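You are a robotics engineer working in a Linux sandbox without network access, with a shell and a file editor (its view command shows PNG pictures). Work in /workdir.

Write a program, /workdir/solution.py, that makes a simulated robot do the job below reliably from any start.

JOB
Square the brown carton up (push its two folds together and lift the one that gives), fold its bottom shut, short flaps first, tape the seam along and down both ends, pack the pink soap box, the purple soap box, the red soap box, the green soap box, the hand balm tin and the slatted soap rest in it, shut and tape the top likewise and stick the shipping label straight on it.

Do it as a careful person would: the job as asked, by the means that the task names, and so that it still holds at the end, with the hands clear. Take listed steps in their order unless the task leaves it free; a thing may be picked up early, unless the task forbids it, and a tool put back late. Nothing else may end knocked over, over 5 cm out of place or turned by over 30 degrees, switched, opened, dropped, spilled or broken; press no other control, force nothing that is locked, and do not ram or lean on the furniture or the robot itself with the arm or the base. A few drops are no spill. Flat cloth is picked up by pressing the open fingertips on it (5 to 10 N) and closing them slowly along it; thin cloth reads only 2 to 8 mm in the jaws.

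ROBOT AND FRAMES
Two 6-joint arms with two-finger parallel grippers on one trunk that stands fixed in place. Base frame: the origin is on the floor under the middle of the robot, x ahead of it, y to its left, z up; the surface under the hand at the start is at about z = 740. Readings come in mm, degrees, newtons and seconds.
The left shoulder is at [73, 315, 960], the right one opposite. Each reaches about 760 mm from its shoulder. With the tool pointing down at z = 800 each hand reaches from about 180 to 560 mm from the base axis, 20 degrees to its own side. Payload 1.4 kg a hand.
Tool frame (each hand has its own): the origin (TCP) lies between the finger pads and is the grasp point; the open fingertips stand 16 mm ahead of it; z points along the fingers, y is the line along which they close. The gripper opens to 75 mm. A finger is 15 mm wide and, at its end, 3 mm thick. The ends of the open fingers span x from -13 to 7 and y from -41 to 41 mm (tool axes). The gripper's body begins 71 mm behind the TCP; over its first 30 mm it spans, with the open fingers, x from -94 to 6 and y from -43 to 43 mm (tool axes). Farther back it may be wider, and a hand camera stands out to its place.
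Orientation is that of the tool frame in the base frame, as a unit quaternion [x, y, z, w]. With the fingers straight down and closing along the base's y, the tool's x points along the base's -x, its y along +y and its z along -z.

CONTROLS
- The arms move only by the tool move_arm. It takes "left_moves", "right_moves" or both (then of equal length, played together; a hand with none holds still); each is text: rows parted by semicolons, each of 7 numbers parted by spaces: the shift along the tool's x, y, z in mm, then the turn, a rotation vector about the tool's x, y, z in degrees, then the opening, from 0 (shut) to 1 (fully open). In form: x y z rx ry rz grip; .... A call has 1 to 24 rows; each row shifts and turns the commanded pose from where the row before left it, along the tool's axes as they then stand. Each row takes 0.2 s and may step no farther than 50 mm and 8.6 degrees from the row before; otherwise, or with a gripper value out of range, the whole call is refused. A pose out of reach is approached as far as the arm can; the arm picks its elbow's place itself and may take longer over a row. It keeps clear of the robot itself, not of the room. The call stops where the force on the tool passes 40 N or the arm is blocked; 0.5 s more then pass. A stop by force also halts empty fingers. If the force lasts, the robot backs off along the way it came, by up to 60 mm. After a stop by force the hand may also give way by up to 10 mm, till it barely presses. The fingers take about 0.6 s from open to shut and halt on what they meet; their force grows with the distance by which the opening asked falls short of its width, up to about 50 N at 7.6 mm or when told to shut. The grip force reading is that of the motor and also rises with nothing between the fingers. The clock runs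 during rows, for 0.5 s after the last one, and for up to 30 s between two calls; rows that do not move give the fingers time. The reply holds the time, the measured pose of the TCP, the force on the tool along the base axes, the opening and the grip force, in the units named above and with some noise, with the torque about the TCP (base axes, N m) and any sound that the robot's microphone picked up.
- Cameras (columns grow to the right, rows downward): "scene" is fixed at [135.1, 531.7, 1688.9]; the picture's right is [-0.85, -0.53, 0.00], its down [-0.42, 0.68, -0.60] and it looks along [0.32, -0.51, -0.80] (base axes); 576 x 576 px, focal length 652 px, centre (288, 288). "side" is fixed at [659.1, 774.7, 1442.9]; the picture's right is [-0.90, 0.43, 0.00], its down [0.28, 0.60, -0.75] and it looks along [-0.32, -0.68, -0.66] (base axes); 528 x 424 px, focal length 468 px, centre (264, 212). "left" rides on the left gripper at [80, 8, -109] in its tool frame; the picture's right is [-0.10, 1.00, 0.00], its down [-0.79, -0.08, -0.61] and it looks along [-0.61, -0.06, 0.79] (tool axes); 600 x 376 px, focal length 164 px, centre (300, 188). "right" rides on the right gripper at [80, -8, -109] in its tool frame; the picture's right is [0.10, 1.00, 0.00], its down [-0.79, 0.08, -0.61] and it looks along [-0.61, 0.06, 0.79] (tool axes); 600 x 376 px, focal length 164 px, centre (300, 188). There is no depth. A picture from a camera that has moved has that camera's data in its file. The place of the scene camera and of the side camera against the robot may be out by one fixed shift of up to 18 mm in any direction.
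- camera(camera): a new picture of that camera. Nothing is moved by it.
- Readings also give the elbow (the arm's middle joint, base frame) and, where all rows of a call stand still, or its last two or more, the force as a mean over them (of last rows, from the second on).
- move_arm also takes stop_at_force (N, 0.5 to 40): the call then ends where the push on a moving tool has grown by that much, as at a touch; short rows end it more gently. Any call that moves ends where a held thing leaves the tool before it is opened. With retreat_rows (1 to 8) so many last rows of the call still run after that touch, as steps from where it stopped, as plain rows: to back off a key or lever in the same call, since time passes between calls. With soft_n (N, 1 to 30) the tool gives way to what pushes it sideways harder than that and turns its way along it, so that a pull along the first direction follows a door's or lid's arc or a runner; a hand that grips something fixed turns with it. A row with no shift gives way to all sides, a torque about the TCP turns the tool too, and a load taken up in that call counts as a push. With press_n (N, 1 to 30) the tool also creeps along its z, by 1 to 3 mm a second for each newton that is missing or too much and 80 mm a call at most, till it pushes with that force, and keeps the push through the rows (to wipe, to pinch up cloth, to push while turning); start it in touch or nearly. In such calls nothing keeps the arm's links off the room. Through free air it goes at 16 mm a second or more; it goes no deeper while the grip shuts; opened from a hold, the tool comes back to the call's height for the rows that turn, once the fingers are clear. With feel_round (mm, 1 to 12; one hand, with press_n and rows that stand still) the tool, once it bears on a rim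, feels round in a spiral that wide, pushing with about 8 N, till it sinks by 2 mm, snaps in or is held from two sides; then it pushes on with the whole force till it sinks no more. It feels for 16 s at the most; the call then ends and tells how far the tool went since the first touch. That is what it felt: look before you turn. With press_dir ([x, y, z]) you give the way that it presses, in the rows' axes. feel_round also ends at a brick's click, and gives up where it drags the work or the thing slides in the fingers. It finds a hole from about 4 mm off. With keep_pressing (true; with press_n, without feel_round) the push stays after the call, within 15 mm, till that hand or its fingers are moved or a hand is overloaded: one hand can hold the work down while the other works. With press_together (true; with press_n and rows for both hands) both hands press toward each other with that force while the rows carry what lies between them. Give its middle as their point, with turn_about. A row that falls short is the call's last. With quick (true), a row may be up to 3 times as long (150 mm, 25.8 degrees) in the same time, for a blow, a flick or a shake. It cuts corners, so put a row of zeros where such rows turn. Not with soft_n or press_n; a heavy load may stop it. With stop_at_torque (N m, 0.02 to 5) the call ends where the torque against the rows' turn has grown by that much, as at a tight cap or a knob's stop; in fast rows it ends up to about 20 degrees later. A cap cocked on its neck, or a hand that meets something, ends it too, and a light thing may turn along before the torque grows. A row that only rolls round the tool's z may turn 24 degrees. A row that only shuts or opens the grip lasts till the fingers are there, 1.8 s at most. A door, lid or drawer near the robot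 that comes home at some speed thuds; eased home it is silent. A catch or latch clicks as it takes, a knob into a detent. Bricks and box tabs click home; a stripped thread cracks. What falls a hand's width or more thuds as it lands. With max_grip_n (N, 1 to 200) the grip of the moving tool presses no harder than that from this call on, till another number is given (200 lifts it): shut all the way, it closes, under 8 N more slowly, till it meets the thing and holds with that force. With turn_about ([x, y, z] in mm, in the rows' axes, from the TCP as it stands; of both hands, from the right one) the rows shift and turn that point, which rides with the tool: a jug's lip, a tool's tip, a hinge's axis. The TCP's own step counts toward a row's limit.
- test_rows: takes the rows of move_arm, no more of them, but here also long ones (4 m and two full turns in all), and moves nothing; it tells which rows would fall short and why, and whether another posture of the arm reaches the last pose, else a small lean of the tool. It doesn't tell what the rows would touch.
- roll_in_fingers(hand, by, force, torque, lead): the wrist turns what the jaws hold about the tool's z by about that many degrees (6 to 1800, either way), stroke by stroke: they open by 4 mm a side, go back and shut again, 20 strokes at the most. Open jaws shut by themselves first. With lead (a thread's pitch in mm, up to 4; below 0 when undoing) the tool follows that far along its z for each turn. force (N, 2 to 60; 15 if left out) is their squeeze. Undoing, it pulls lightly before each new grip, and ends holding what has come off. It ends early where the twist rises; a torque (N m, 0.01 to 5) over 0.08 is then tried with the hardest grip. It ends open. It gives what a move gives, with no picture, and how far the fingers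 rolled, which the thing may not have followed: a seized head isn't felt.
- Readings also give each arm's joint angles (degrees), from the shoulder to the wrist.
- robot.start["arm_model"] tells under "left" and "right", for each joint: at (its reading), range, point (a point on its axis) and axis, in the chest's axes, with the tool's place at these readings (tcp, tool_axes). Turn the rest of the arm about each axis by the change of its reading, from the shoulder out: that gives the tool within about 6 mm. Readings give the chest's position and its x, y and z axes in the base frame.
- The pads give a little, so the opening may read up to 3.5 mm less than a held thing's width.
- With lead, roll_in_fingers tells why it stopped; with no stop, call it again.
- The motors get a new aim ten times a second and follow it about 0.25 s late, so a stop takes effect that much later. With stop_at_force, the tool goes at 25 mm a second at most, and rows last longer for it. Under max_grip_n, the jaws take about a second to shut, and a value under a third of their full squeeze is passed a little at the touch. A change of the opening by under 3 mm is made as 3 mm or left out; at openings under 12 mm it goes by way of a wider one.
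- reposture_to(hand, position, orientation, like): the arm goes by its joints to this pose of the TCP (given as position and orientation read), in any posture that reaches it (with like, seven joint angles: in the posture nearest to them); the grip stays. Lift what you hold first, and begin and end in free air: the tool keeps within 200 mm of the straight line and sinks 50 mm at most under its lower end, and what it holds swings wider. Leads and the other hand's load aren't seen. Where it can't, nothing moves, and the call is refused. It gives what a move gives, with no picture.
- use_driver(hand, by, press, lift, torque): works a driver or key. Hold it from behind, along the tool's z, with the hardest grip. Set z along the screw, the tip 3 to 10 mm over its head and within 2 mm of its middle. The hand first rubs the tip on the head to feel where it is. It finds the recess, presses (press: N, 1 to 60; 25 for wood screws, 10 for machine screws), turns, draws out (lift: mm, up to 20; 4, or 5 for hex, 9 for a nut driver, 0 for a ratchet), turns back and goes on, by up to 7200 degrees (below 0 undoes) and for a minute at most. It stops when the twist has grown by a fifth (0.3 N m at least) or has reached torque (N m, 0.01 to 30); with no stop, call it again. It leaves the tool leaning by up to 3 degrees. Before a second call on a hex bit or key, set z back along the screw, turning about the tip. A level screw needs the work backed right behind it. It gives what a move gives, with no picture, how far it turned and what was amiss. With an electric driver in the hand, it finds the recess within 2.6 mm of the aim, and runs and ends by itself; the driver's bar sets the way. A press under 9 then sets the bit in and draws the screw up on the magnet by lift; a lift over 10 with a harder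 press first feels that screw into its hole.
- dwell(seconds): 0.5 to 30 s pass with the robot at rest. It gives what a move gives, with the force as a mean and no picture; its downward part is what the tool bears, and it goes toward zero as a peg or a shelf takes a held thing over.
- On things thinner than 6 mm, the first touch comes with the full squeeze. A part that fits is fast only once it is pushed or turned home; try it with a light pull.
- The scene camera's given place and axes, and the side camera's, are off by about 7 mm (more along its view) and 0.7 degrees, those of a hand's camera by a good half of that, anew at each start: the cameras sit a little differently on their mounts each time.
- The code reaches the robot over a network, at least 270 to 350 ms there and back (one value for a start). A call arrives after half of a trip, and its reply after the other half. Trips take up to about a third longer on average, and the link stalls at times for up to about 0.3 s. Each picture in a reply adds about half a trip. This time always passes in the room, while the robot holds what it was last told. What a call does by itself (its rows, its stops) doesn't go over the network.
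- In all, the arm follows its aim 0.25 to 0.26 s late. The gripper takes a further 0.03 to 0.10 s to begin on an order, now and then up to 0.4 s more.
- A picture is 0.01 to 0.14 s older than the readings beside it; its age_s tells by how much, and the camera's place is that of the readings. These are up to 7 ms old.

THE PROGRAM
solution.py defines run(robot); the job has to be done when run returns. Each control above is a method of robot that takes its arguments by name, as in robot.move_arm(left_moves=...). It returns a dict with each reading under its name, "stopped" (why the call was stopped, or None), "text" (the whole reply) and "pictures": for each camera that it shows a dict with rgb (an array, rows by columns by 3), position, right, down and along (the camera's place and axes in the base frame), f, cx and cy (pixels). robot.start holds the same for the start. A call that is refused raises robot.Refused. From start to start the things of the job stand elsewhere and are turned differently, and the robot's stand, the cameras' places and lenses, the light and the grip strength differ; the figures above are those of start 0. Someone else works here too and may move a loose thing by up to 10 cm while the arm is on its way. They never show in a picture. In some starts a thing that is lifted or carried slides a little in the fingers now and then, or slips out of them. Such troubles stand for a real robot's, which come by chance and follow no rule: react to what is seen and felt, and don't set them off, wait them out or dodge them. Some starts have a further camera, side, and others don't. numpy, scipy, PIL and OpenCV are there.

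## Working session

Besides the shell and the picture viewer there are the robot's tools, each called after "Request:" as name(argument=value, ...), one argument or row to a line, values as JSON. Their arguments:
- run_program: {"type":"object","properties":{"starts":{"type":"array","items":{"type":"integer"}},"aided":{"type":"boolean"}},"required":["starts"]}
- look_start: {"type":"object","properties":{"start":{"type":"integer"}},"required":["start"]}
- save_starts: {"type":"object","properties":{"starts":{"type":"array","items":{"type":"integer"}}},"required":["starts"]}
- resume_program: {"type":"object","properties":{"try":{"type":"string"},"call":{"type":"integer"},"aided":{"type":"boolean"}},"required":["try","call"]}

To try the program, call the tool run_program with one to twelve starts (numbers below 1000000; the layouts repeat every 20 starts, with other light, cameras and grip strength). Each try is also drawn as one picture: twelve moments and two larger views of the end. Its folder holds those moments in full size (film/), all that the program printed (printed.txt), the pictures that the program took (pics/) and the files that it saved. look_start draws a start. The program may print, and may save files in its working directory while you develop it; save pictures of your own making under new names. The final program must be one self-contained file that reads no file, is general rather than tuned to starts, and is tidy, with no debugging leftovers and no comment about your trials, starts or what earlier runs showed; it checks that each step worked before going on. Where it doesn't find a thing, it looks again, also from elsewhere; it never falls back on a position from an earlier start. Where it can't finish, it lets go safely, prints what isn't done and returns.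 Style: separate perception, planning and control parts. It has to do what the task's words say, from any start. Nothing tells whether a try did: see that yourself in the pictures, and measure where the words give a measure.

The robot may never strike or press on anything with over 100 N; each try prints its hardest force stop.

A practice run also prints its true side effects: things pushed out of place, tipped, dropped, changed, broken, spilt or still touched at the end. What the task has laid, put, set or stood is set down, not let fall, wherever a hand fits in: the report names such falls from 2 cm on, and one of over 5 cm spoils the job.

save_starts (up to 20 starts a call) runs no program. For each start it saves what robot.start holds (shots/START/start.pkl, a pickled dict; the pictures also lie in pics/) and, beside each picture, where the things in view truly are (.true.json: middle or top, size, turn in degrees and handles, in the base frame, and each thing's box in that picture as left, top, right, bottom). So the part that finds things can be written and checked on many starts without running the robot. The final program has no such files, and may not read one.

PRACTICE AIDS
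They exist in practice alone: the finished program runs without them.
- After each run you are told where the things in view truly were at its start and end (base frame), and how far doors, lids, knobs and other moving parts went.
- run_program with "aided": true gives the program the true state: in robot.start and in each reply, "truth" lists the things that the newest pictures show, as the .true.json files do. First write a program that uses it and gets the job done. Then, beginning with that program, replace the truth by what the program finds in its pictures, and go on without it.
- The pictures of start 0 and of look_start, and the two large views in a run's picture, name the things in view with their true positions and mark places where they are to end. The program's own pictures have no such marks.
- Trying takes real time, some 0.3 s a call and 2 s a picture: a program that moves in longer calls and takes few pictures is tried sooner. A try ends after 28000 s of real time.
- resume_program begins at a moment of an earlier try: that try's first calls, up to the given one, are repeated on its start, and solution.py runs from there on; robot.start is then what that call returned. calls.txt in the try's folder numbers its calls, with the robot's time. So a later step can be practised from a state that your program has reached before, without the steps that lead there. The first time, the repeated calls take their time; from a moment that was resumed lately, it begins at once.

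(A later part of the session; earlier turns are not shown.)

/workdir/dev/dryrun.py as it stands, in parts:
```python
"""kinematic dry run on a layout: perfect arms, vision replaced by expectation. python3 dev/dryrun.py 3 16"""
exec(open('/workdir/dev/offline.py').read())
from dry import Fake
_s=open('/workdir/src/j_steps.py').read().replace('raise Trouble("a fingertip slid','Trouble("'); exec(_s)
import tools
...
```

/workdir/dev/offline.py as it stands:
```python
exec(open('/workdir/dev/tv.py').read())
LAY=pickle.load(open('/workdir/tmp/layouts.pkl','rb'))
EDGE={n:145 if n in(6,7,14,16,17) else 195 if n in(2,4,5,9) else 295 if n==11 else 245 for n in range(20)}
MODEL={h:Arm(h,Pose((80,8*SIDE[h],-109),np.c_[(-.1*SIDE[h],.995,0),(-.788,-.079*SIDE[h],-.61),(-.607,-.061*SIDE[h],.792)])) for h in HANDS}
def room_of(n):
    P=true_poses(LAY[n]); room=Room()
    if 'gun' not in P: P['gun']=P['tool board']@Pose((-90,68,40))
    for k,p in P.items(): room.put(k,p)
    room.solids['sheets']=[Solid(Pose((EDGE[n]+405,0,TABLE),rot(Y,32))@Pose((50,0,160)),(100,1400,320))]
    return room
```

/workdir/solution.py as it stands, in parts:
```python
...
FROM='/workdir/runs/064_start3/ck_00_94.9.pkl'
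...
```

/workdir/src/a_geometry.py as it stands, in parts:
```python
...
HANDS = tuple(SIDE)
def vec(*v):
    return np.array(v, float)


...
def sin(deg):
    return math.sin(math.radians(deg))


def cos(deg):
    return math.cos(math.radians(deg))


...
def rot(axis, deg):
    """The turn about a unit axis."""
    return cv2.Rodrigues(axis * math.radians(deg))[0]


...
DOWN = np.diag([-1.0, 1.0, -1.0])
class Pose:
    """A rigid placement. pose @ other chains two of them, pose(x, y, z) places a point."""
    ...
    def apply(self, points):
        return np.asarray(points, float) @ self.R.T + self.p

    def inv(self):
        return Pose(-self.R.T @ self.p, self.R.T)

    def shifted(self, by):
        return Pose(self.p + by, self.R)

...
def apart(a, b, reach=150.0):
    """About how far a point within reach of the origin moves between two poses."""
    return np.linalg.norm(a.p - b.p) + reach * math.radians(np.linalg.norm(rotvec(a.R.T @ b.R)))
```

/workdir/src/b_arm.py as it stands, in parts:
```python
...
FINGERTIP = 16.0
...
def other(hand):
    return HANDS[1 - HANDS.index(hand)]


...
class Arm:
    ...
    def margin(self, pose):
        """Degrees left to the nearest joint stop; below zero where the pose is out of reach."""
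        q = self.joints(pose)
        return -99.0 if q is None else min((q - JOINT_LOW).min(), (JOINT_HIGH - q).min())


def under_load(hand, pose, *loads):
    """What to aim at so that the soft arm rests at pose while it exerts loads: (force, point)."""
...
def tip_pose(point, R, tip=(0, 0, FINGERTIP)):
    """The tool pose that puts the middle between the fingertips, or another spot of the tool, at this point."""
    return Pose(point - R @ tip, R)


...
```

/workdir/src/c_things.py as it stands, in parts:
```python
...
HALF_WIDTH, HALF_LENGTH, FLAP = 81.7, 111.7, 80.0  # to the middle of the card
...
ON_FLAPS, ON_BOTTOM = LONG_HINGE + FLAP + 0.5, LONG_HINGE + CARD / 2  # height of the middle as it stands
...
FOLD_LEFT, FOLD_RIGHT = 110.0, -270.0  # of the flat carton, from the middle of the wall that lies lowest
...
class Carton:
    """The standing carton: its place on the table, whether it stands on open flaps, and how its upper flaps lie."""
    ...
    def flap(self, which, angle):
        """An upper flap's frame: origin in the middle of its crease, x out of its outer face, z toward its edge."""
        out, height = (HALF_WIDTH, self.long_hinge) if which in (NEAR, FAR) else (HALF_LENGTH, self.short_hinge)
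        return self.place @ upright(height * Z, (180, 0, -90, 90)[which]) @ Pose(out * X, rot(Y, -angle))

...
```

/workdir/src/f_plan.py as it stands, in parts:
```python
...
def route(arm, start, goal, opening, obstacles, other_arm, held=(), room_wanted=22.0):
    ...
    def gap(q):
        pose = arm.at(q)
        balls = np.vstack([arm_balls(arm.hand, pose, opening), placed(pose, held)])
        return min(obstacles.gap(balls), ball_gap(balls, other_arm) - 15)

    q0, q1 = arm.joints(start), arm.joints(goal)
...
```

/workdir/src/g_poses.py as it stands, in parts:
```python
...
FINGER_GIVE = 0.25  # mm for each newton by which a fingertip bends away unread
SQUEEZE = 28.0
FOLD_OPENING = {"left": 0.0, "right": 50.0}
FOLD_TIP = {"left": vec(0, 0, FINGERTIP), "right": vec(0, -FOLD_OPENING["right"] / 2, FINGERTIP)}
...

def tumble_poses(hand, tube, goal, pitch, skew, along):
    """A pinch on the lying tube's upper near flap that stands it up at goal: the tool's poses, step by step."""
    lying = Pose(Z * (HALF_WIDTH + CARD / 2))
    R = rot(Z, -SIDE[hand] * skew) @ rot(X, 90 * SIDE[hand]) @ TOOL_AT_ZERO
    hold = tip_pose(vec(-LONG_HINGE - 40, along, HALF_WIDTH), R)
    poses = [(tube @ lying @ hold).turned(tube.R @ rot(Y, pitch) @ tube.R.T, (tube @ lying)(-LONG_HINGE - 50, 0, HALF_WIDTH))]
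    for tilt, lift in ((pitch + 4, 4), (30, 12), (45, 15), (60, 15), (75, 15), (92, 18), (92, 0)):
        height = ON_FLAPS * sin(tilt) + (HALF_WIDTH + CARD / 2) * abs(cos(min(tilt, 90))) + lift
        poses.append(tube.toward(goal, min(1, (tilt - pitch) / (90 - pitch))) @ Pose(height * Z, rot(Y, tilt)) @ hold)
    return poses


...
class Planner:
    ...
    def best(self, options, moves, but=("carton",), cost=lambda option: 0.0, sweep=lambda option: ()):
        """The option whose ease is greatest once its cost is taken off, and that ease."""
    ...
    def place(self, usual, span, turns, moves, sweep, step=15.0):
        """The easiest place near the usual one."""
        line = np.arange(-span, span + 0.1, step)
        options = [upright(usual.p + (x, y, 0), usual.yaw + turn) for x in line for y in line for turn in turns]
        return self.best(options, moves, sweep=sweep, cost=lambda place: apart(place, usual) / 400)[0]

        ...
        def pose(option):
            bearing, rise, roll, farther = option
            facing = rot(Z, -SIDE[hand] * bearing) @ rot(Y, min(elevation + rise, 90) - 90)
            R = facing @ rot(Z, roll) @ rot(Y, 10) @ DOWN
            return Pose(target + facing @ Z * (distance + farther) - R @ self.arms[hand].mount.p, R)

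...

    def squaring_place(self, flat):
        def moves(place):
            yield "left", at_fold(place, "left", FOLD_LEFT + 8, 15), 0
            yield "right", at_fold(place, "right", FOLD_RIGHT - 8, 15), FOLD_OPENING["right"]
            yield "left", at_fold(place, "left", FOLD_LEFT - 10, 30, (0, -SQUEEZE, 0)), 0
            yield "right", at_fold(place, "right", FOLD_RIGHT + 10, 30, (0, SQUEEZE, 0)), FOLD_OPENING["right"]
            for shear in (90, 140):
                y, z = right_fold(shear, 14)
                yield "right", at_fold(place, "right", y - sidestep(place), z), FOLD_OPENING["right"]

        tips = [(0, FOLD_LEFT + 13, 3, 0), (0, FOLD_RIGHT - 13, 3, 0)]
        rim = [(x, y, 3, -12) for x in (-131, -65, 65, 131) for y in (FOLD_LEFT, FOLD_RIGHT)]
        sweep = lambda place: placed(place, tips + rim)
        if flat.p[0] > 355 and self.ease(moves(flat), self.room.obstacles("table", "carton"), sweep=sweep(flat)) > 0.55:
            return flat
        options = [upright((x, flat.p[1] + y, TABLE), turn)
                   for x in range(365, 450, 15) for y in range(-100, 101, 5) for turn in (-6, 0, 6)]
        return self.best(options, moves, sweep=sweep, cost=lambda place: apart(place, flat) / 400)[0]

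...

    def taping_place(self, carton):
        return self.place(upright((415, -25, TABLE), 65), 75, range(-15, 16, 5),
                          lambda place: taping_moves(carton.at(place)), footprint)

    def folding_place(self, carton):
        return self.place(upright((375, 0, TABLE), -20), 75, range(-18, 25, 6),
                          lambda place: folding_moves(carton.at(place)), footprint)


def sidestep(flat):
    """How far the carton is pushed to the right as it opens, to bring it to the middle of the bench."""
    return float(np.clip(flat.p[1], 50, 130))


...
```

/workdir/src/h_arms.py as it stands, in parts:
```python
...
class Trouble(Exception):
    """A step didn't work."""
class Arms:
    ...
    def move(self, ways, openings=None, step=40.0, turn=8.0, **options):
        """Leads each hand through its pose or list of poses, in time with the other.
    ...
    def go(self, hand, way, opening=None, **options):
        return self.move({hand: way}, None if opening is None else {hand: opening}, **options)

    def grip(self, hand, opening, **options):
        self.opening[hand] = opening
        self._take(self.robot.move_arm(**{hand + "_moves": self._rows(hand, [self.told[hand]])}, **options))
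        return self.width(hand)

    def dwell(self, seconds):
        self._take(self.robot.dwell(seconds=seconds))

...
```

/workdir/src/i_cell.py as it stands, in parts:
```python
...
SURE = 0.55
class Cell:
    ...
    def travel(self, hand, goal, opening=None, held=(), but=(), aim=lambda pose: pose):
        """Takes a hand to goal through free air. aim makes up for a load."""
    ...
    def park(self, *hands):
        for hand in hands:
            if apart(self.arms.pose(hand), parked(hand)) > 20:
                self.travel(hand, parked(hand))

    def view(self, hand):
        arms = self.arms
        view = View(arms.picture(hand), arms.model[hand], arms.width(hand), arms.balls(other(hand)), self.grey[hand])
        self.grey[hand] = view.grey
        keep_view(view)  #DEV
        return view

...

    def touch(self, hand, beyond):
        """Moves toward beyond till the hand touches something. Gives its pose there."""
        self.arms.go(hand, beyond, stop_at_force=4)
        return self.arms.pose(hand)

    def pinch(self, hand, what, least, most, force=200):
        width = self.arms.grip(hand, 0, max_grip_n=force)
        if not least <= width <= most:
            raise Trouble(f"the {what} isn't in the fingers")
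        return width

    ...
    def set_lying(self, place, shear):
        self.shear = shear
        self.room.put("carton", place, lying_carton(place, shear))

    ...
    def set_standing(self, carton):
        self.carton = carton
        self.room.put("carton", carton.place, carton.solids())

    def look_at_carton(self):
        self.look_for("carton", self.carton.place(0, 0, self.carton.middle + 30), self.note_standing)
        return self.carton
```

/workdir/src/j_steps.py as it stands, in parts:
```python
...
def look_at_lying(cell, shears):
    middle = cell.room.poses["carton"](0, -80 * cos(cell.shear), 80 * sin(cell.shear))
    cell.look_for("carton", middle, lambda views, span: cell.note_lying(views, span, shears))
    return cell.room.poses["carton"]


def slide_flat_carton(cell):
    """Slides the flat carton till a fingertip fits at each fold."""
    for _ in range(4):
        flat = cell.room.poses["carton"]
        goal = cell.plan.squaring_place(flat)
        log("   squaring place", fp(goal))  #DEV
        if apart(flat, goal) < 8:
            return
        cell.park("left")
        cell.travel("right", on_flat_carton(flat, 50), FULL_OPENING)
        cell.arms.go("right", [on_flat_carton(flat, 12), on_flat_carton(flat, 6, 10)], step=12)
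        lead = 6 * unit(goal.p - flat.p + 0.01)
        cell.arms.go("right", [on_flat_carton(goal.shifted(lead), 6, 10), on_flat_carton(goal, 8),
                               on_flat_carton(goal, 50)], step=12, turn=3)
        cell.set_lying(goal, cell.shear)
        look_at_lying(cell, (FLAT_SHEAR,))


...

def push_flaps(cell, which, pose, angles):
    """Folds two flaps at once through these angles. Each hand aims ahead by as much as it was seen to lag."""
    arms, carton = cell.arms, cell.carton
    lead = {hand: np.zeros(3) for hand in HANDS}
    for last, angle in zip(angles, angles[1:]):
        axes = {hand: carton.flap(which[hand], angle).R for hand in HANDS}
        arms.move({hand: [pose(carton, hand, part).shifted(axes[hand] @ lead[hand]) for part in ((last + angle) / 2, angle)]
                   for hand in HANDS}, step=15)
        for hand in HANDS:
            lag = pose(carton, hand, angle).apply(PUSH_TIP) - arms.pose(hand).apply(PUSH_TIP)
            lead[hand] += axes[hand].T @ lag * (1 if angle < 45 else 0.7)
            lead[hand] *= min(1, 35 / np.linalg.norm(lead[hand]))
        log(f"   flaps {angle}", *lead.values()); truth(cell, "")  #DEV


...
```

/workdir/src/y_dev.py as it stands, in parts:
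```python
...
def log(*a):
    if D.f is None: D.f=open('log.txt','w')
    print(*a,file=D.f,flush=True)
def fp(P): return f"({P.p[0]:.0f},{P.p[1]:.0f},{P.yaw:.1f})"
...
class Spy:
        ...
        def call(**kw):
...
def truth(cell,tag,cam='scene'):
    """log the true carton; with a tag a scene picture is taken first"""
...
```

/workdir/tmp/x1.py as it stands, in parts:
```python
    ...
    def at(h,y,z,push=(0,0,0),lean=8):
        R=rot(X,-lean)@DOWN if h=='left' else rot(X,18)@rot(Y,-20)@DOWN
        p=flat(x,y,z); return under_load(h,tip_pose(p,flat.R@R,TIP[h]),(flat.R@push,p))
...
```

```bash
cd /workdir
python3 - <<'E'
s=open('src/g_poses.py').read()
a=s.index('FOLD_OPENING = '); b=s.index('def tumble_poses')
s=s[:a]+'''

class FoldPush:
    """A fingertip at each fold of the lying carton: the shut left fingers, and the open right hand's outer finger."""

    OPENING = {"left": 0.0, "right": 50.0}
    TIP = {"left": vec(0, 0, FINGERTIP), "right": vec(7, -25, FINGERTIP)}

    def __init__(self, flat, along, tilt):
        self.place, self.tilt = flat @ Pose(along * X), tilt

    def left(self, y, z, force=0.0, lean=None):
        return self._pose("left", y - FINGER_GIVE * force, z, rot(X, -(lean or 20 + force / 3)), (0, -force, 0))

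    def right(self, y, z, force=0.0, down=0.0):
        R = rot(X, 18) @ rot(Y, -max(self.tilt, np.interp(z, (60, 160), (0, 8))))
        return self._pose("right", y + FINGER_GIVE * force, z, R, (0, force, -down))

    def tip(self, hand, pose):
        return self.place.inv().apply(pose.apply(self.TIP[hand]))

    def _pose(self, hand, y, z, R, push):
        point = self.place(0, y, z)
        return under_load(hand, tip_pose(point, self.place.R @ R @ DOWN, self.TIP[hand]), (self.place.R @ push, point))


def right_fold(shear, below):
    """(y, z) of a point just below the fold that swings up as the carton opens."""
    return -2 - FOLD_LEFT - 160 * cos(shear), 160 * sin(shear) - below


def behind_flap(tube, gap, above=0.0):
    """The shut left fingers hanging behind the edge of the lying tube's upper flap."""
    return tip_pose(tube(-ON_FLAPS - 5 - gap, 0, 2 * HALF_WIDTH - 10 + above), tube.R @ rot(X, -12) @ rot(Z, -90) @ DOWN)


'''+s[b:]
a=s.index('    def squaring_place'); b=s.index('    def taping_place')
s=s[:a]+'''    def fold_push(self, flat):
        def moves(option):
            push = FoldPush(flat, *option)
            yield "right", push.right(FOLD_RIGHT - 12, 0), 50
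            yield "right", push.right(FOLD_RIGHT, 5, SQUEEZE), 50
            yield "right", push.right(*right_fold(92, 10)).shifted(-sidestep(flat) * Y), 50
            yield "left", push.left(FOLD_LEFT + 9, 0, lean=8), 0
            yield "left", push.left(FOLD_LEFT - 12, 0), 0

        option, _ = self.best(itertools.product(range(-36, 37, 12), (0, 10, 20, 28)), moves,
                              cost=lambda o: abs(o[0]) / 200 + abs(o[1] - 15) / 150)
        return FoldPush(flat, *option)

    def tumble(self, tube, goal):
        """The hand and its poses for standing the tube up, and their ease."""
        def poses(option):
            way = tumble_poses(option[0], tube, goal, *option[1:])
            return [way[0] @ Pose(-55 * Z), *way, way[-1] @ Pose(-55 * Z)]

        options = itertools.product(HANDS, (6, 12, 18, 24), (20, 30, 40), (-20, 0, 20))
        option, ease = self.best(options, lambda o: ((o[0], pose, 40) for pose in poses(o)),
                                 cost=lambda o: o[1] / 60 + abs(o[3]) / 200)
        return option[0], poses(option), ease

'''+s[b:]
open('src/g_poses.py','w').write(s)

s=open('src/j_steps.py').read()
a=s.index('def slide_flat_carton'); b=s.index('def push_flaps')
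s=s[:a]+'''def reach_folds(cell):
    """Brings a fingertip down beside each fold. Gives the push, and the heights at which the tips meet the table."""
    arms, push = cell.arms, cell.plan.fold_push(cell.room.poses["carton"])
    log("   push at", fp(push.place), push.tilt)  #DEV
    fold_y, fold_z = right_fold(cell.shear, 0)
    cell.travel("left", push.left(FOLD_LEFT + 15, 110, lean=8), push.OPENING["left"])
    cell.travel("right", push.right(fold_y - 15, fold_z + 100), push.OPENING["right"])
    cell.confirm("carton", cell.note_lying, HANDS)
    push, levels = cell.plan.fold_push(cell.room.poses["carton"]), {}
    beside = {"left": lambda z: push.left(FOLD_LEFT + 9, z, lean=8), "right": lambda z: push.right(fold_y - 11, z)}
    for hand in HANDS if cell.shear < 12 else ["left"]:
        arms.go(hand, [beside[hand](40), beside[hand](14)], step=25)
        levels[hand] = push.tip(hand, cell.touch(hand, beside[hand](-12)))[2]
        log("   level", hand, push.tip(hand, arms.pose(hand)))  #DEV
        if levels[hand] > 3:
            raise Trouble("a fingertip doesn't get down to the table")
    arms.go("right", beside["right"](levels.get("right", fold_z - 20) + 6), step=25)
    return push, levels


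def open_folds(cell, push, levels):
    """Pushes the folds together at the height of their creases and lifts the right one, till the carton is half open."""
    arms, low = cell.arms, levels["left"] + 1.5

    def squeeze(force, y, z):
        arms.move({"left": push.left(FOLD_LEFT - 2, low, force), "right": push.right(y, z, force)}, step=8)
        log(f"   push {force} y {y:.0f} z {z:.0f}", *(push.tip(h, arms.pose(h)) for h in HANDS))  #DEV
        return push.tip("left", arms.pose("left"))[1] - push.tip("right", arms.pose("right"))[1]

    for height in (6, 7.5, 5):
        level = levels["right"] + height
        squeeze(0, FOLD_RIGHT - 12, level)
        for force, lift in ((0, 0), (8, 0), (SQUEEZE, 0), (SQUEEZE, 15), (SQUEEZE, 30)):
            if squeeze(force, FOLD_RIGHT - 5, level + lift) < FOLD_LEFT - FOLD_RIGHT - 24 - 0.6 * force:
                raise Trouble("a fingertip slid over a fold")
        truth(cell, "lifted")  #DEV
        for shear, force in ((20, 16), (30, 9), (45, 4)):
            span = squeeze(force, *right_fold(shear, shear / 5 - 4))
        truth(cell, "45")  #DEV
        if span < 348:
            return
        for force, lift in ((8, 60), (8, 20), (4, 0)):
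            squeeze(force, FOLD_RIGHT - 5, level + lift)
    raise Trouble("the carton doesn't give")


def square_up(cell):
    """Opens the flat carton, and bends it well past square so that it springs back to square."""
    arms = cell.arms
    push, levels = reach_folds(cell)
    if cell.shear < 12:
        open_folds(cell, push, levels)
    aside, low = sidestep(push.place), levels["left"] + 1.5
    for shear, part, rise in ((60, 0, 0), (62, 0, 12), (70, 0.5, 12), (80, 1, 12), (92, 1, 12)):
        y, z = right_fold(max(shear, cell.shear), 10)
        arms.move({"left": push.left(FOLD_LEFT - part * aside, low + rise, 2, lean=20 + 10 * part),
                   "right": push.right(y - part * aside, z, 2, 3 * (shear > 90))}, step=10)
    truth(cell, "up")  #DEV
    beside = Pose(-(aside + 2) * Y)
    push.place = push.place @ beside
    cell.set_lying(cell.room.poses["carton"] @ beside, 87)
    arms.go("left", [push.left(FOLD_LEFT + 35, 35), push.left(FOLD_LEFT + 135, 140)], step=25)
    arms.go("right", [push.right(*right_fold(shear, 10), down=4) for shear in (105, 120, 130, 140)], step=10)
    arms.dwell(2)
    truth(cell, "over")  #DEV
    arms.go("right", [push.right(*right_fold(shear, 2)) for shear in (130, 120, 110, 100, 90)]
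            + [push.right(*right_fold(85, -50))], step=15)
    look_at_lying(cell, (87,))
    if cell.shear < 80:
        raise Trouble("the carton sprang back")


def push_away(cell, by):
    """Pushes the lying tube away from the robot."""
    tube = cell.room.poses["carton"]
    cell.park("right")
    cell.travel("left", behind_flap(tube, 12, 45), 0)
    cell.arms.go("left", [behind_flap(tube, 12), behind_flap(tube, -by), behind_flap(tube, 12 - by),
                          behind_flap(tube, 12 - by, 45)], step=10)
    cell.set_lying(tube @ Pose(by * X), cell.shear)
    look_at_lying(cell, (cell.shear,))


def stand_up(cell):
    """Stands the squared carton on its top flaps, bottom up."""
    arms, carton = cell.arms, Carton(Pose(), on_flaps=True)
    carton = carton.at(cell.plan.folding_place(carton))
    hand, way, ease = cell.plan.tumble(cell.room.poses["carton"], carton.place)
    if ease < 0.5 and cell.room.poses["carton"].p[0] < 355:
        push_away(cell, 375 - cell.room.poses["carton"].p[0])
        hand, way, ease = cell.plan.tumble(cell.room.poses["carton"], carton.place)
    log("   tumble", hand, "to", fp(carton.place), f"{ease:.2f}")  #DEV
    cell.park(other(hand))
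    cell.travel(hand, way[0], 60)
    arms.go(hand, way[1], step=15)
    cell.pinch(hand, "flap", 1.5, 6)
    truth(cell, "pinched")  #DEV
    arms.go(hand, way[2:-2], step=20, turn=6)
    truth(cell, "hanging")  #DEV
    arms.go(hand, way[-2], step=8)
    arms.grip(hand, 30)
    arms.go(hand, way[-1], step=25)
    cell.set_standing(carton)
    cell.look_at_carton()


'''+s[b:]
open('src/j_steps.py','w').write(s)
s=open('src/i_cell.py').read()
s=s.replace('''    def touch(self''','''    def confirm(self, name, finder, hands):
        """Looks from where the hands are whether a thing still stands where it was seen."""
        before = self.room.poses[name]
        if finder([self.view(hand) for hand in hands], 45) < SURE or apart(self.room.poses[name], before) > 18:
            raise Trouble(f"the {name} has been moved")

    def touch(self''')
open('src/i_cell.py','w').write(s)
s=open('dev/dryrun.py').read()
s=s.replace("""replace('raise Trouble("a fingertip slid','Trouble("')""","""replace('raise Trouble("a fingertip slid','Trouble("').replace('span < 348','True')""")
open('dev/dryrun.py','w').write(s)
E
ls dev/drypatch.py 2>/dev/null; (python3 dev/dryrun.py 0 1 2 3 4 5 6 7 8 9 > tmp/o1 2>&1 & python3 dev/dryrun.py 10 11 12 13 14 15 16 17 18 19 > tmp/o2 2>&1; wait); cat tmp/o1 tmp/o2 | cut -c1-230
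```

```text
0 | square_up m10 g5to a82 26s | stand_up m10 g29ro a85 20s | fold_shor m7 g99 a-2 26s | turn_to_t m7 g99 a82 16s | fold_long m12 g99 a17 11s
1 | square_up m10 g13to a81 25s | stand_up m10 g27ro a73 19s | fold_shor m7 g99 a-2 26s | turn_to_t m7 g99 a81 16s | fold_long m12 g99 a17 11s
2 | square_up m10 g25to a79 26s | stand_up m10 g36ro a77 19s | fold_shor m7 g99 a-2 26s | turn_to_t m7 g99 a79 16s | fold_long m11 g99 a17 11s
3 | square_up m10 g9go a51 27s | stand_up m10 g20ro a53 25s | fold_shor m8 g99 a1 26s | turn_to_t m7 g99 a64 17s | fold_long m11 g99 a17 11s
4 | square_up m10 g14to a54 29s | stand_up m10 g27ro a44 20s | fold_shor m8 g99 a1 26s | turn_to_t m7 g99 a57 17s | fold_long m12 g99 a17 11s
5 | square_up m10 g5go a82 27s | stand_up m10 g30ro a80 24s | fold_shor m7 g99 a-2 26s | turn_to_t m7 g99 a82 16s | fold_long m12 g99 a17 11s
6 | square_up m10 g19ro a89 26s | stand_up m10 g10ro a76 23s | fold_shor m7 g99 a-2 26s | turn_to_t m7 g99 a80 16s | fold_long m12 g99 a17 11s
7 | square_up m10 g12ro a49 27s | stand_up m9 g14ro a42 34s | fold_shor m8 g99 a1 26s | turn_to_t m7 g99 a65 18s | fold_long m13 g99 a18 10s
8 | square_up m10 g11to a80 26s | stand_up m5 g33ro a71 19s | fold_shor m7 g99 a-2 26s | turn_to_t m7 g99 a80 16s | fold_long m11 g99 a17 11s
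9 | square_up m10 g14to a79 25s | stand_up m10 g33ro a77 19s | fold_shor m7 g99 a-2 26s | turn_to_t m7 g99 a77 17s | fold_long m13 g99 a18 10s
10 | square_up m10 g3to a89 26s | stand_up m10 g23ro a72 22s | fold_shor m7 g99 a-2 26s | turn_to_t m7 g99 a82 16s | fold_long m12 g99 a17 11s
11 | square_up m7 g19go a54 29s | stand_up m10 g24ro a52 22s | fold_shor m8 g99 a1 26s | turn_to_t m7 g99 a62 17s | fold_long m11 g99 a17 11s
12 | square_up m10 g21go a82 25s | stand_up m7 g23ro a72 22s | fold_shor m7 g99 a-2 26s | turn_to_t m7 g99 a82 16s | fold_long m12 g99 a17 11s
13 | square_up m10 g14go a83 26s | stand_up m10 g21ro a54 20s | fold_shor m7 g99 a-2 26s | turn_to_t m7 g99 a83 16s | fold_long m12 g99 a17 11s
14 | square_up m10 g2go a87 26s | stand_up m-78 g3ro a80 27s | fold_shor m7 g99 a-2 26s | turn_to_t m6 g99 a99 16s | fold_long m12 g99 a17 11s
15 | square_up m10 g12to a80 26s | stand_up m6 g24ro a70 22s | fold_shor m7 g99 a-2 26s | turn_to_t m7 g99 a80 16s | fold_long m12 g99 a17 11s
16 | square_up m10 g17to a78 26s | stand_up m8 g11ro a81 25s | fold_shor m7 g99 a-2 26s | turn_to_t m7 g96ro a46 16s | fold_long m14 g99 a18 11s
17 | square_up m10 g-9to a51 27s | stand_up m5 g22ro a45 36s | fold_shor m8 g99 a1 26s | turn_to_t m7 g99 a64 17s | fold_long m11 g99 a17 11s
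18 | square_up m10 g20to a78 26s | stand_up m10 g44ro a69 20s | fold_shor m7 g99 a-2 26s | turn_to_t m7 g99 a78 16s | fold_long m11 g99 a17 11s
19 | square_up m10 g-4to a88 26s | stand_up m3 g22ro a69 21s | fold_shor m7 g99 a-2 26s | turn_to_t m7 g99 a80 16s | fold_long m12 g99 a17 11s
```

```bash
cd /workdir && python3 dev/dryrun.py 14 -v | grep -v "push [0-9]\|flaps" | cut -c1-200 | head -24
```

```text
   push at (303,6,-3.0) 10
   level left [ -0. 119. -12.]
   level right [  -0.  -282.9  -12. ]
   tumble right to (360,-15,-20.0) 0.57
   route right short 20
  LOW 38.0 right [ 213.1 -264.6 1270.7] [-146.3  -43.   130.6 -154.8   20.9 -178.8]
  LOW 38.4 right [ 191.3 -324.7 1311.9] [-134.3  -40.2  133.3 -139.4   39.1  164. ]
  LOW 38.8 right [ 169.2 -385.1 1352.9] [-124.1  -43.9  136.  -107.4   46.2  135.4]
  LOW 39.2 right [ 153.4 -431.5 1353.2] [-117.6  -46.3  138.8  -86.    46.1  118. ]
  LOW 39.6 right [ 175.1 -374.4 1312.4] [-127.2  -41.5  140.6 -124.7   48.   147.1]
  LOW 40.0 right [ 196.7 -317.6 1271.2] [-136.1  -40.6  138.6 -150.6   38.8  169.9]
  LOW 40.4 right [ 218.3 -261.2 1229.8] [-166.1  -45.3  137.1 -163.9    3.3 -171.3]
   taping place (415,-25,65.0)
14 | square_up m10 g2go a87 26s | stand_up m-78 g3ro a80 27s | fold_shor m7 g99 a-2 26s | turn_to_t m6 g99 a99 16s | fold_long m12 g99 a17 11s
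```

```bash
cd /workdir && python3 - <<'E'
s=open('src/f_plan.py').read()
s=s.replace("""        pose = arm.at(q)
        balls""","""        pose = arm.at(q)
        if arm.margin(pose) < -1:
            return -99.0
        balls""")
open('src/f_plan.py','w').write(s)
s=open('src/j_steps.py').read()
s=s.replace('''    hand, way, ease = cell.plan.tumble(cell.room.poses["carton"], carton.place)
    if ease < 0.5 and cell.room.poses["carton"].p[0] < 355:
        push_away(cell, 375 - cell.room.poses["carton"].p[0])
        hand, way, ease = cell.plan.tumble(cell.room.poses["carton"], carton.place)
''','''    if cell.room.poses["carton"].p[0] < 350:
        push_away(cell, 380 - cell.room.poses["carton"].p[0])
    hand, way, ease = cell.plan.tumble(cell.room.poses["carton"], carton.place)
''')
open('src/j_steps.py','w').write(s)
E
python3 dev/dryrun.py 14 16 6 | cut -c1-130; ./mk
```

```text
14 | square_up m10 g2go a87 26s | stand_up m10 g29ro a73 35s | fold_shor m7 g99 a-2 26s | turn_to_t m6 g99 a99 16s | fold_long m12
16 | square_up m10 g17to a78 26s | stand_up m5 g25ro a72 33s | fold_shor m7 g99 a-2 26s | turn_to_t m7 g96ro a46 16s | fold_long m
6 | square_up m10 g19ro a89 26s | stand_up m10 g39ro a73 33s | fold_shor m7 g99 a-2 26s | turn_to_t m7 g99 a80 16s | fold_long m12
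```

Request:
run_program(
  starts=[3,37,4,39],
  aided=true,
)

```text
start 3: the program ran to its end; ended at 169 s after 80 calls; force stops 0; side effects: none; picture: runs/071_start3/film.png
truly, at the start (base frame, mm): pink soap box middle [342.0, 325.0, 766.0], turned -79.0 degrees; brown carton inside top [344.0, 58.0, 823.0], turned -88.0 degrees; purple soap box middle [355.0, 236.0, 766.0], turned -81.0 degrees; red soap box middle [454.0, 340.0, 766.0], turned -83.0 degrees; green soap box middle [467.0, 251.0, 766.0], turned -85.0 degrees; hand balm tin middle [553.0, 356.0, 763.0], turned -82.0 degrees; slatted soap rest middle [581.0, 267.0, 760.0], turned 8.0 degrees; shipping label middle [521.0, -464.0, 826.0], turned -95.0 degrees; brown carton back bottom flap middle [302.0, -103.0, 751.0], turned to 0.0 degrees (shut 90.0, open 0.0); brown carton back wall middle [394.0, -100.0, 751.0], turned to 178.0 degrees (shut 90.0, open 0.0); brown carton front bottom flap middle [297.0, 57.0, 742.0], turned to 0.0 degrees (shut 90.0, open 0.0); brown carton left bottom flap middle [300.0, 87.0, 748.0], turned to 0.0 degrees (shut 90.0, open 0.0); brown carton right wall middle [395.0, -130.0, 745.0], turned to 2.0 degrees (shut 90.0, open 0.0); order board middle [460.0, 296.0, 745.0], turned -82.0 degrees; brown carton left wall middle [388.0, 90.0, 748.0], turned to 2.0 degrees (shut 90.0, open 0.0); brown carton back top flap middle [485.0, -97.0, 751.0], turned to 0.0 degrees (shut 90.0, open 0.0)
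truly, at the end (base frame, mm): brown carton middle [389.0, 85.0, 742.0], turned -87.0 degrees; pink soap box middle [342.0, 325.0, 766.0], turned -79.0 degrees; brown carton inside top [344.0, 82.0, 823.0], turned -87.0 degrees; purple soap box middle [355.0, 236.0, 766.0], turned -81.0 degrees; red soap box middle [454.0, 340.0, 766.0], turned -83.0 degrees; green soap box middle [466.0, 251.0, 766.0], turned -85.0 degrees; hand balm tin middle [553.0, 356.0, 763.0], turned -82.0 degrees; slatted soap rest middle [581.0, 267.0, 760.0], turned 8.0 degrees; shipping label middle [521.0, -464.0, 826.0], turned -95.0 degrees; brown carton back bottom flap middle [305.0, -59.0, 825.0], turned to 0.0 degrees (shut 90.0, open 0.0); brown carton left bottom flap middle [299.0, 121.0, 785.0], turned to 0.5 degrees (shut 90.0, open 0.0); brown carton right bottom flap middle [312.0, -101.0, 781.0], turned to -0.0 degrees (shut 90.0, open 0.0); brown carton back wall middle [397.0, -54.0, 825.0], turned to 150.4 degrees (shut 90.0, open 0.0); brown carton left wall middle [386.0, 126.0, 785.0], turned to 29.6 degrees (shut 90.0, open 0.0); brown carton right wall middle [399.0, -96.0, 782.0], turned to 29.6 degrees (shut 90.0, open 0.0); brown carton front bottom flap middle [297.0, 79.0, 742.0], turned to 0.0 degrees (shut 90.0, open 0.0)
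truly, parts that move: brown carton back bottom flap turns from 90 (shut) to 0 (open) degrees: 0 at the start, 0 to 0 on the way, 0 at the end; brown carton back wall turns from 90 (shut) to 0 (open) degrees: 178 at the start, 87.3 to 178 on the way, 150.4 at the end; brown carton front bottom flap turns from 90 (shut) to 0 (open) degrees: 0 at the start, 0 to 0 on the way, 0 at the end; brown carton left bottom flap turns from 90 (shut) to 0 (open) degrees: 0 at the start, 0 to 0.5 on the way, 0.5 at the end; brown carton right wall turns from 90 (shut) to 0 (open) degrees: 2 at the start, 2 to 92.7 on the way, 29.6 at the end; brown carton left wall turns from 90 (shut) to 0 (open) degrees: 2 at the start, 2 to 92.7 on the way, 29.6 at the end; brown carton back top flap turns from 90 (shut) to 0 (open) degrees: 0 at the start, 0 to 0 on the way, 0 at the end; brown carton right top flap turns from 90 (shut) to 0 (open) degrees: -0 at the start, -0 to -0 on the way, -0 at the end

start 37: the program ran to its end; ended at 106 s after 45 calls; force stops 0; side effects: pk tools is still touched; picture: runs/071_start37/film.png
truly, at the start (base frame, mm): brown carton middle [288.0, 27.0, 742.0], turned -96.0 degrees; pink soap box middle [263.0, 332.0, 766.0], turned -85.0 degrees; brown carton inside top [244.0, 32.0, 823.0], turned -96.0 degrees; purple soap box middle [266.0, 242.0, 766.0], turned -87.0 degrees; red soap box middle [375.0, 336.0, 766.0], turned -89.0 degrees; green soap box middle [379.0, 246.0, 766.0], turned -91.0 degrees; hand balm tin middle [475.0, 343.0, 763.0], turned -88.0 degrees; slatted soap rest middle [495.0, 251.0, 760.0], turned 2.0 degrees; shipping label middle [399.0, -460.0, 826.0], turned -100.0 degrees; brown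 carton back wall middle [271.0, -132.0, 751.0], turned to 178.0 degrees (shut 90.0, open 0.0); order board middle [377.0, 291.0, 745.0], turned -88.0 degrees; brown carton left wall middle [291.0, 57.0, 748.0], turned to 2.0 degrees (shut 90.0, open 0.0); brown carton front bottom flap middle [197.0, 37.0, 742.0], turned to 0.0 degrees (shut 90.0, open 0.0); brown carton back bottom flap middle [180.0, -122.0, 751.0], turned to 0.0 degrees (shut 90.0, open 0.0); brown carton left bottom flap middle [204.0, 67.0, 748.0], turned to 0.0 degrees (shut 90.0, open 0.0); brown carton front top flap middle [379.0, 18.0, 742.0], turned to 0.0 degrees (shut 90.0, open 0.0)
truly, at the end (base frame, mm): brown carton middle [288.0, 27.0, 742.0], turned -96.0 degrees; pink soap box middle [263.0, 332.0, 766.0], turned -85.0 degrees; brown carton inside top [244.0, 32.0, 823.0], turned -96.0 degrees; purple soap box middle [266.0, 242.0, 766.0], turned -87.0 degrees; red soap box middle [375.0, 336.0, 766.0], turned -89.0 degrees; green soap box middle [379.0, 246.0, 766.0], turned -91.0 degrees; hand balm tin middle [475.0, 343.0, 763.0], turned -88.0 degrees; slatted soap rest middle [495.0, 251.0, 760.0], turned 2.0 degrees; shipping label middle [399.0, -460.0, 826.0], turned -100.0 degrees; brown carton right wall middle [268.0, -162.0, 745.0], turned to 2.0 degrees (shut 90.0, open 0.0); brown carton left wall middle [291.0, 57.0, 748.0], turned to 2.0 degrees (shut 90.0, open 0.0); brown carton back wall middle [271.0, -132.0, 751.0], turned to 178.0 degrees (shut 90.0, open 0.0); brown carton right top flap middle [355.0, -171.0, 745.0], turned to -0.0 degrees (shut 90.0, open 0.0); brown carton left top flap middle [378.0, 48.0, 748.0], turned to 0.0 degrees (shut 90.0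, open 0.0); brown carton right bottom flap middle [181.0, -152.0, 745.0], turned to -0.0 degrees (shut 90.0, open 0.0); brown carton left bottom flap middle [204.0, 67.0, 748.0], turned to 0.0 degrees (shut 90.0, open 0.0)
truly, parts that move: brown carton back wall turns from 90 (shut) to 0 (open) degrees: 178 at the start, 178 to 178 on the way, 178 at the end; brown carton left wall turns from 90 (shut) to 0 (open) degrees: 2 at the start, 2 to 2 on the way, 2 at the end; brown carton front bottom flap turns from 90 (shut) to 0 (open) degrees: 0 at the start, 0 to 0 on the way, 0 at the end; brown carton back bottom flap turns from 90 (shut) to 0 (open) degrees: 0 at the start, 0 to 0 on the way, 0 at the end; brown carton left bottom flap turns from 90 (shut) to 0 (open) degrees: 0 at the start, 0 to 0 on the way, 0 at the end; brown carton front top flap turns from 90 (shut) to 0 (open) degrees: 0 at the start, 0 to 0 on the way, 0 at the end; brown carton back top flap turns from 90 (shut) to 0 (open) degrees: 0 at the start, 0 to 0 on the way, 0 at the end; brown carton right top flap turns from 90 (shut) to 0 (open) degrees: -0 at the start, -0 to -0 on the way, -0 at the end

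start 4: the program ran to its end; ended at 168 s after 80 calls; force stops 0; side effects: none; picture: runs/071_start4/film.png
truly, at the start (base frame, mm): brown carton middle [372.0, 150.0, 742.0], turned -90.0 degrees; pink soap box middle [503.0, 585.0, 766.0], turned -159.0 degrees; brown carton inside top [327.0, 150.0, 823.0], turned -90.0 degrees; purple soap box middle [418.0, 558.0, 766.0], turned -161.0 degrees; red soap box middle [538.0, 478.0, 766.0], turned -163.0 degrees; green soap box middle [452.0, 450.0, 766.0], turned -165.0 degrees; hand balm tin middle [570.0, 383.0, 763.0], turned -162.0 degrees; slatted soap rest middle [488.0, 340.0, 760.0], turned -72.0 degrees; shipping label middle [450.0, -354.0, 826.0], turned -90.0 degrees; brown carton back bottom flap middle [281.0, -10.0, 751.0], turned to 0.0 degrees (shut 90.0, open 0.0); brown carton back wall middle [372.0, -10.0, 751.0], turned to 178.0 degrees (shut 90.0, open 0.0); brown carton front bottom flap middle [281.0, 150.0, 742.0], turned to 0.0 degrees (shut 90.0, open 0.0); brown carton left bottom flap middle [285.0, 180.0, 748.0], turned to 0.0 degrees (shut 90.0, open 0.0); brown carton left wall middle [372.0, 180.0, 748.0], turned to 2.0 degrees (shut 90.0, open 0.0); brown carton back top flap middle [463.0, -10.0, 751.0], turned to 0.0 degrees (shut 90.0, open 0.0); brown carton front top flap middle [463.0, 150.0, 742.0], turned to 0.0 degrees (shut 90.0, open 0.0)
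truly, at the end (base frame, mm): brown carton middle [384.0, 13.0, 742.0], turned -86.0 degrees; pink soap box middle [503.0, 585.0, 766.0], turned -159.0 degrees; purple soap box middle [418.0, 558.0, 766.0], turned -161.0 degrees; red soap box middle [538.0, 478.0, 766.0], turned -163.0 degrees; green soap box middle [452.0, 450.0, 766.0], turned -165.0 degrees; hand balm tin middle [570.0, 383.0, 763.0], turned -162.0 degrees; slatted soap rest middle [488.0, 340.0, 760.0], turned -72.0 degrees; shipping label middle [450.0, -354.0, 826.0], turned -90.0 degrees; brown carton back bottom flap middle [293.0, 3.0, 905.0], turned to 0.1 degrees (shut 90.0, open 0.0); brown carton left bottom flap middle [290.0, 117.0, 824.0], turned to -0.0 degrees (shut 90.0, open 0.0); brown carton right bottom flap middle [304.0, -106.0, 823.0], turned to -0.0 degrees (shut 90.0, open 0.0); brown carton back wall middle [384.0, 9.0, 905.0], turned to 91.6 degrees (shut 90.0, open 0.0); brown carton left wall middle [377.0, 123.0, 824.0], turned to 88.4 degrees (shut 90.0, open 0.0); brown carton right wall middle [391.0, -101.0, 824.0], turned to 88.4 degrees (shut 90.0, open 0.0); brown carton back top flap middle [475.0, 15.0, 905.0], turned to 0.1 degrees (shut 90.0, open 0.0); brown carton left top flap middle [464.0, 127.0, 824.0], turned to 1.1 degrees (shut 90.0, open 0.0)
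truly, parts that move: brown carton back bottom flap turns from 90 (shut) to 0 (open) degrees: 0 at the start, 0 to 0.1 on the way, 0.1 at the end; brown carton back wall turns from 90 (shut) to 0 (open) degrees: 178 at the start, 45 to 178 on the way, 91.6 at the end; brown carton front bottom flap turns from 90 (shut) to 0 (open) degrees: 0 at the start, 0 to 0 on the way, 0 at the end; brown carton left bottom flap turns from 90 (shut) to 0 (open) degrees: 0 at the start, 0 to 0 on the way, -0 at the end; brown carton left wall turns from 90 (shut) to 0 (open) degrees: 2 at the start, 2 to 135 on the way, 88.4 at the end; brown carton back top flap turns from 90 (shut) to 0 (open) degrees: 0 at the start, 0 to 0.1 on the way, 0.1 at the end; brown carton front top flap turns from 90 (shut) to 0 (open) degrees: 0 at the start, 0 to 0 on the way, 0 at the end; brown carton right bottom flap turns from 90 (shut) to 0 (open) degrees: -0 at the start, -0 to -0 on the way, -0 at the end

start 39: the program ran to its end; ended at 169 s after 80 calls; force stops 0; side effects: none; picture: runs/071_start39/film.png
truly, at the start (base frame, mm): brown carton middle [389.0, 21.0, 742.0], turned -82.0 degrees; pink soap box middle [371.0, 317.0, 766.0], turned -79.0 degrees; brown carton inside top [345.0, 14.0, 823.0], turned -82.0 degrees; purple soap box middle [383.0, 228.0, 766.0], turned -81.0 degrees; red soap box middle [483.0, 332.0, 766.0], turned -83.0 degrees; green soap box middle [495.0, 243.0, 766.0], turned -85.0 degrees; hand balm tin middle [582.0, 347.0, 763.0], turned -82.0 degrees; slatted soap rest middle [610.0, 258.0, 760.0], turned 8.0 degrees; shipping label middle [496.0, -463.0, 826.0], turned -95.0 degrees; brown carton front bottom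 flap middle [299.0, 8.0, 742.0], turned to 0.0 degrees (shut 90.0, open 0.0); brown carton left bottom flap middle [298.0, 38.0, 748.0], turned to 0.0 degrees (shut 90.0, open 0.0); brown carton back bottom flap middle [321.0, -151.0, 751.0], turned to 0.0 degrees (shut 90.0, open 0.0); brown carton left wall middle [385.0, 51.0, 748.0], turned to 2.0 degrees (shut 90.0, open 0.0); brown carton back wall middle [412.0, -137.0, 751.0], turned to 178.0 degrees (shut 90.0, open 0.0); brown carton left top flap middle [471.0, 63.0, 748.0], turned to 0.0 degrees (shut 90.0, open 0.0); brown carton front top flap middle [479.0, 34.0, 742.0], turned to 0.0 degrees (shut 90.0, open 0.0)
truly, at the end (base frame, mm): brown carton middle [409.0, -35.0, 742.0], turned -80.0 degrees; pink soap box middle [371.0, 317.0, 766.0], turned -79.0 degrees; purple soap box middle [383.0, 228.0, 766.0], turned -81.0 degrees; red soap box middle [483.0, 332.0, 766.0], turned -83.0 degrees; green soap box middle [495.0, 243.0, 766.0], turned -85.0 degrees; hand balm tin middle [582.0, 347.0, 763.0], turned -82.0 degrees; slatted soap rest middle [610.0, 258.0, 760.0], turned 8.0 degrees; shipping label middle [496.0, -463.0, 826.0], turned -95.0 degrees; brown carton back bottom flap middle [320.0, -55.0, 905.0], turned to 0.1 degrees (shut 90.0, open 0.0); brown carton left bottom flap middle [304.0, 58.0, 824.0], turned to -0.0 degrees (shut 90.0, open 0.0); brown carton back wall middle [410.0, -39.0, 905.0], turned to 91.5 degrees (shut 90.0, open 0.0); brown carton right bottom flap middle [343.0, -162.0, 823.0], turned to -0.1 degrees (shut 90.0, open 0.0); brown carton left wall middle [390.0, 73.0, 824.0], turned to 88.5 degrees (shut 90.0, open 0.0); brown carton right wall middle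 [430.0, -147.0, 824.0], turned to 88.5 degrees (shut 90.0, open 0.0); brown carton back top flap middle [500.0, -23.0, 905.0], turned to 0.1 degrees (shut 90.0, open 0.0); brown carton left top flap middle [476.0, 89.0, 824.0], turned to -0.0 degrees (shut 90.0, open 0.0)
truly, parts that move: brown carton front bottom flap turns from 90 (shut) to 0 (open) degrees: 0 at the start, 0 to 0 on the way, 0 at the end; brown carton left bottom flap turns from 90 (shut) to 0 (open) degrees: 0 at the start, 0 to 0 on the way, -0 at the end; brown carton back bottom flap turns from 90 (shut) to 0 (open) degrees: 0 at the start, 0 to 0.1 on the way, 0.1 at the end; brown carton left wall turns from 90 (shut) to 0 (open) degrees: 2 at the start, 2 to 135 on the way, 88.5 at the end; brown carton back wall turns from 90 (shut) to 0 (open) degrees: 178 at the start, 45 to 178 on the way, 91.5 at the end; brown carton left top flap turns from 90 (shut) to 0 (open) degrees: 0 at the start, 0 to 0 on the way, -0 at the end; brown carton front top flap turns from 90 (shut) to 0 (open) degrees: 0 at the start, 0 to 0 on the way, 0 at the end; brown carton back top flap turns from 90 (shut) to 0 (open) degrees: 0 at the start, 0 to 0.1 on the way, 0.1 at the end
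```

```bash
cd /workdir && ./lg 71 '*' "== 1" | grep -v "push [0-9]" | cut -c1-170
```

```text
#### 071_start3
== 1 square_up [36] t=93.8 real 79
 push at (386,60,1.7) 10
 lying (386,60,1.6) shear 4 sure 0.97
 [40] TRUE front [388.0, 60.0, 742.0] 2.0 shear 2.0
 level left [-0.3 118.8 -2.7]
 level right [-0.6 -284.1 -1.4]
 [52] TRUE lifted front [390.0, 57.0, 742.0] 2.0 shear 13.0
 [56] TRUE 45 front [388.0, 58.0, 742.0] 2.0 shear 44.4
 [62] TRUE up (390,9,2.4) z88 up[-0.2 1.4 57 ] shear 92.7
 [66] TRUE over front [389.0, 85.0, 742.0] 3.0 shear 29.6
 lying (395,-30,4.8) shear 92 sure 0.17
 [71] TRUE front [389.0, 85.0, 742.0] 3.0 shear 29.6
 lying (344,-93,6.6) shear 88 sure 0.08
 [71] TRUE front [389.0, 85.0, 742.0] 3.0 shear 29.6
 lying (393,13,6.0) shear 87 sure 0.37
 [75] TRUE front [389.0, 85.0, 742.0] 3.0 shear 29.6
 lying (393,14,5.7) shear 88 sure 0.40
 [75] TRUE front [389.0, 85.0, 742.0] 3.0 shear 29.6
 lying (410,-100,8.6) shear 85 sure 0.22
 [79] TRUE front [389.0, 85.0, 742.0] 3.0 shear 29.6
 lying (410,-101,8.7) shear 85 sure 0.23
 [79] TRUE front [389.0, 85.0, 742.0] 3.0 shear 29.6
!! [79] Trouble("the carton can't be found") ['square_up:1426', 'look_at_lying:1355', 'look_for:1284']
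 [80] TRUE fail front [389.0, 85.0, 742.0] 3.0 shear 29.6
#### 071_start37
== 1 square_up [36] t=92.3 real 80
 push at (287,27,-6.2) 0
 lying (286,27,-6.2) shear 4 sure 0.78
 [40] TRUE front [288.0, 27.0, 742.0] -6.0 shear 2.0
 level left [-0.2 119 -1.6]
 level right [1.5 -285 10.4]
!! [44] Trouble("a fingertip doesn't get down to the table") ['square_up:1408', 'reach_folds:1374']
 [45] TRUE fail front [288.0, 27.0, 742.0] -6.0 shear 2.0
#### 071_start39
== 1 square_up [36] t=93.8 real 80
 push at (386,21,8.0) 28
 lying (386,22,8.2) shear 4 sure 0.93
 [40] TRUE front [389.0, 21.0, 742.0] 8.0 shear 2.0
 level left [-0.5 119 -3.2]
 level right [-0.9 -283.1 2.3]
 [52] TRUE lifted front [395.0, 17.0, 742.0] 8.0 shear 13.4
 [56] TRUE 45 front [395.0, 19.0, 742.0] 8.0 shear 41.1
 [62] TRUE up (401,-20,10.0) z86 up[0 2.5 56.9] shear 87.6
 [66] TRUE over (409,46,12.7) z54 up[-1.3 -13.8 55.3] shear 135.0
 lying (407,-34,11.7) shear 89 sure 0.35
 [71] TRUE (410,-37,10.2) z84 up[-0 0.5 57 ] shear 88.5
 lying (407,-34,11.7) shear 88 sure 0.35
 [71] TRUE (410,-37,10.2) z84 up[-0 0.5 57 ] shear 88.5
 lying (406,-34,10.9) shear 85 sure 0.31
 [75] TRUE (410,-37,10.2) z84 up[-0 0.5 57 ] shear 88.5
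 lying (406,-34,10.9) shear 91 sure 0.33
 [75] TRUE (410,-37,10.2) z84 up[-0 0.5 57 ] shear 88.5
 lying (405,-32,9.7) shear 89 sure 0.38
 [79] TRUE (410,-37,10.2) z84 up[-0 0.5 57 ] shear 88.5
 lying (405,-33,9.7) shear 89 sure 0.38
 [79] TRUE (410,-37,10.2) z84 up[-0 0.5 57 ] shear 88.5
!! [79] Trouble("the carton can't be found") ['square_up:1426', 'look_at_lying:1355', 'look_for:1284']
 [80] TRUE fail (410,-37,10.2) z84 up[-0 0.5 57 ] shear 88.5
#### 071_start4
== 1 square_up [36] t=93.2 real 76
 push at (357,150,-0.1) 28
 lying (369,149,-0.2) shear 4 sure 0.99
 [40] TRUE front [372.0, 150.0, 742.0] 0.0 shear 2.0
 level left [0 119.5 -3.7]
 level right [-0.7 -283.2 -1.3]
 [52] TRUE lifted front [375.0, 147.0, 742.0] 2.0 shear 13.4
 [56] TRUE 45 front [376.0, 148.0, 742.0] 0.0 shear 41.3
 [62] TRUE up (378,30,2.8) z88 up[-0 2.2 57 ] LTF=2 shear 89.9
 [66] TRUE over (390,90,4.3) z48 up[-0.2 -15.5 54.9] shear 135.0
 lying (380,13,4.3) shear 85 sure 0.28
 [71] TRUE (384,11,3.7) z84 up[0 0.5 57 ] shear 88.4
 lying (380,13,4.4) shear 85 sure 0.29
 [71] TRUE (384,11,3.7) z84 up[0 0.5 57 ] shear 88.4
 lying (381,14,4.1) shear 87 sure 0.31
 [75] TRUE (384,11,3.6) z84 up[-0.1 0.5 57 ] shear 88.4
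 lying (381,14,4.0) shear 87 sure 0.29
 [75] TRUE (384,11,3.6) z84 up[-0.1 0.5 57 ] shear 88.4
 lying (381,14,3.8) shear 85 sure 0.36
 [79] TRUE (384,11,3.6) z84 up[-0.1 0.5 57 ] shear 88.4
 lying (381,14,3.7) shear 85 sure 0.35
 [79] TRUE (384,11,3.6) z84 up[-0.1 0.5 57 ] shear 88.4
!! [79] Trouble("the carton can't be found") ['square_up:1426', 'look_at_lying:1355', 'look_for:1284']
 [80] TRUE fail (384,11,3.6) z84 up[-0.1 0.5 57 ] shear 88.4
```

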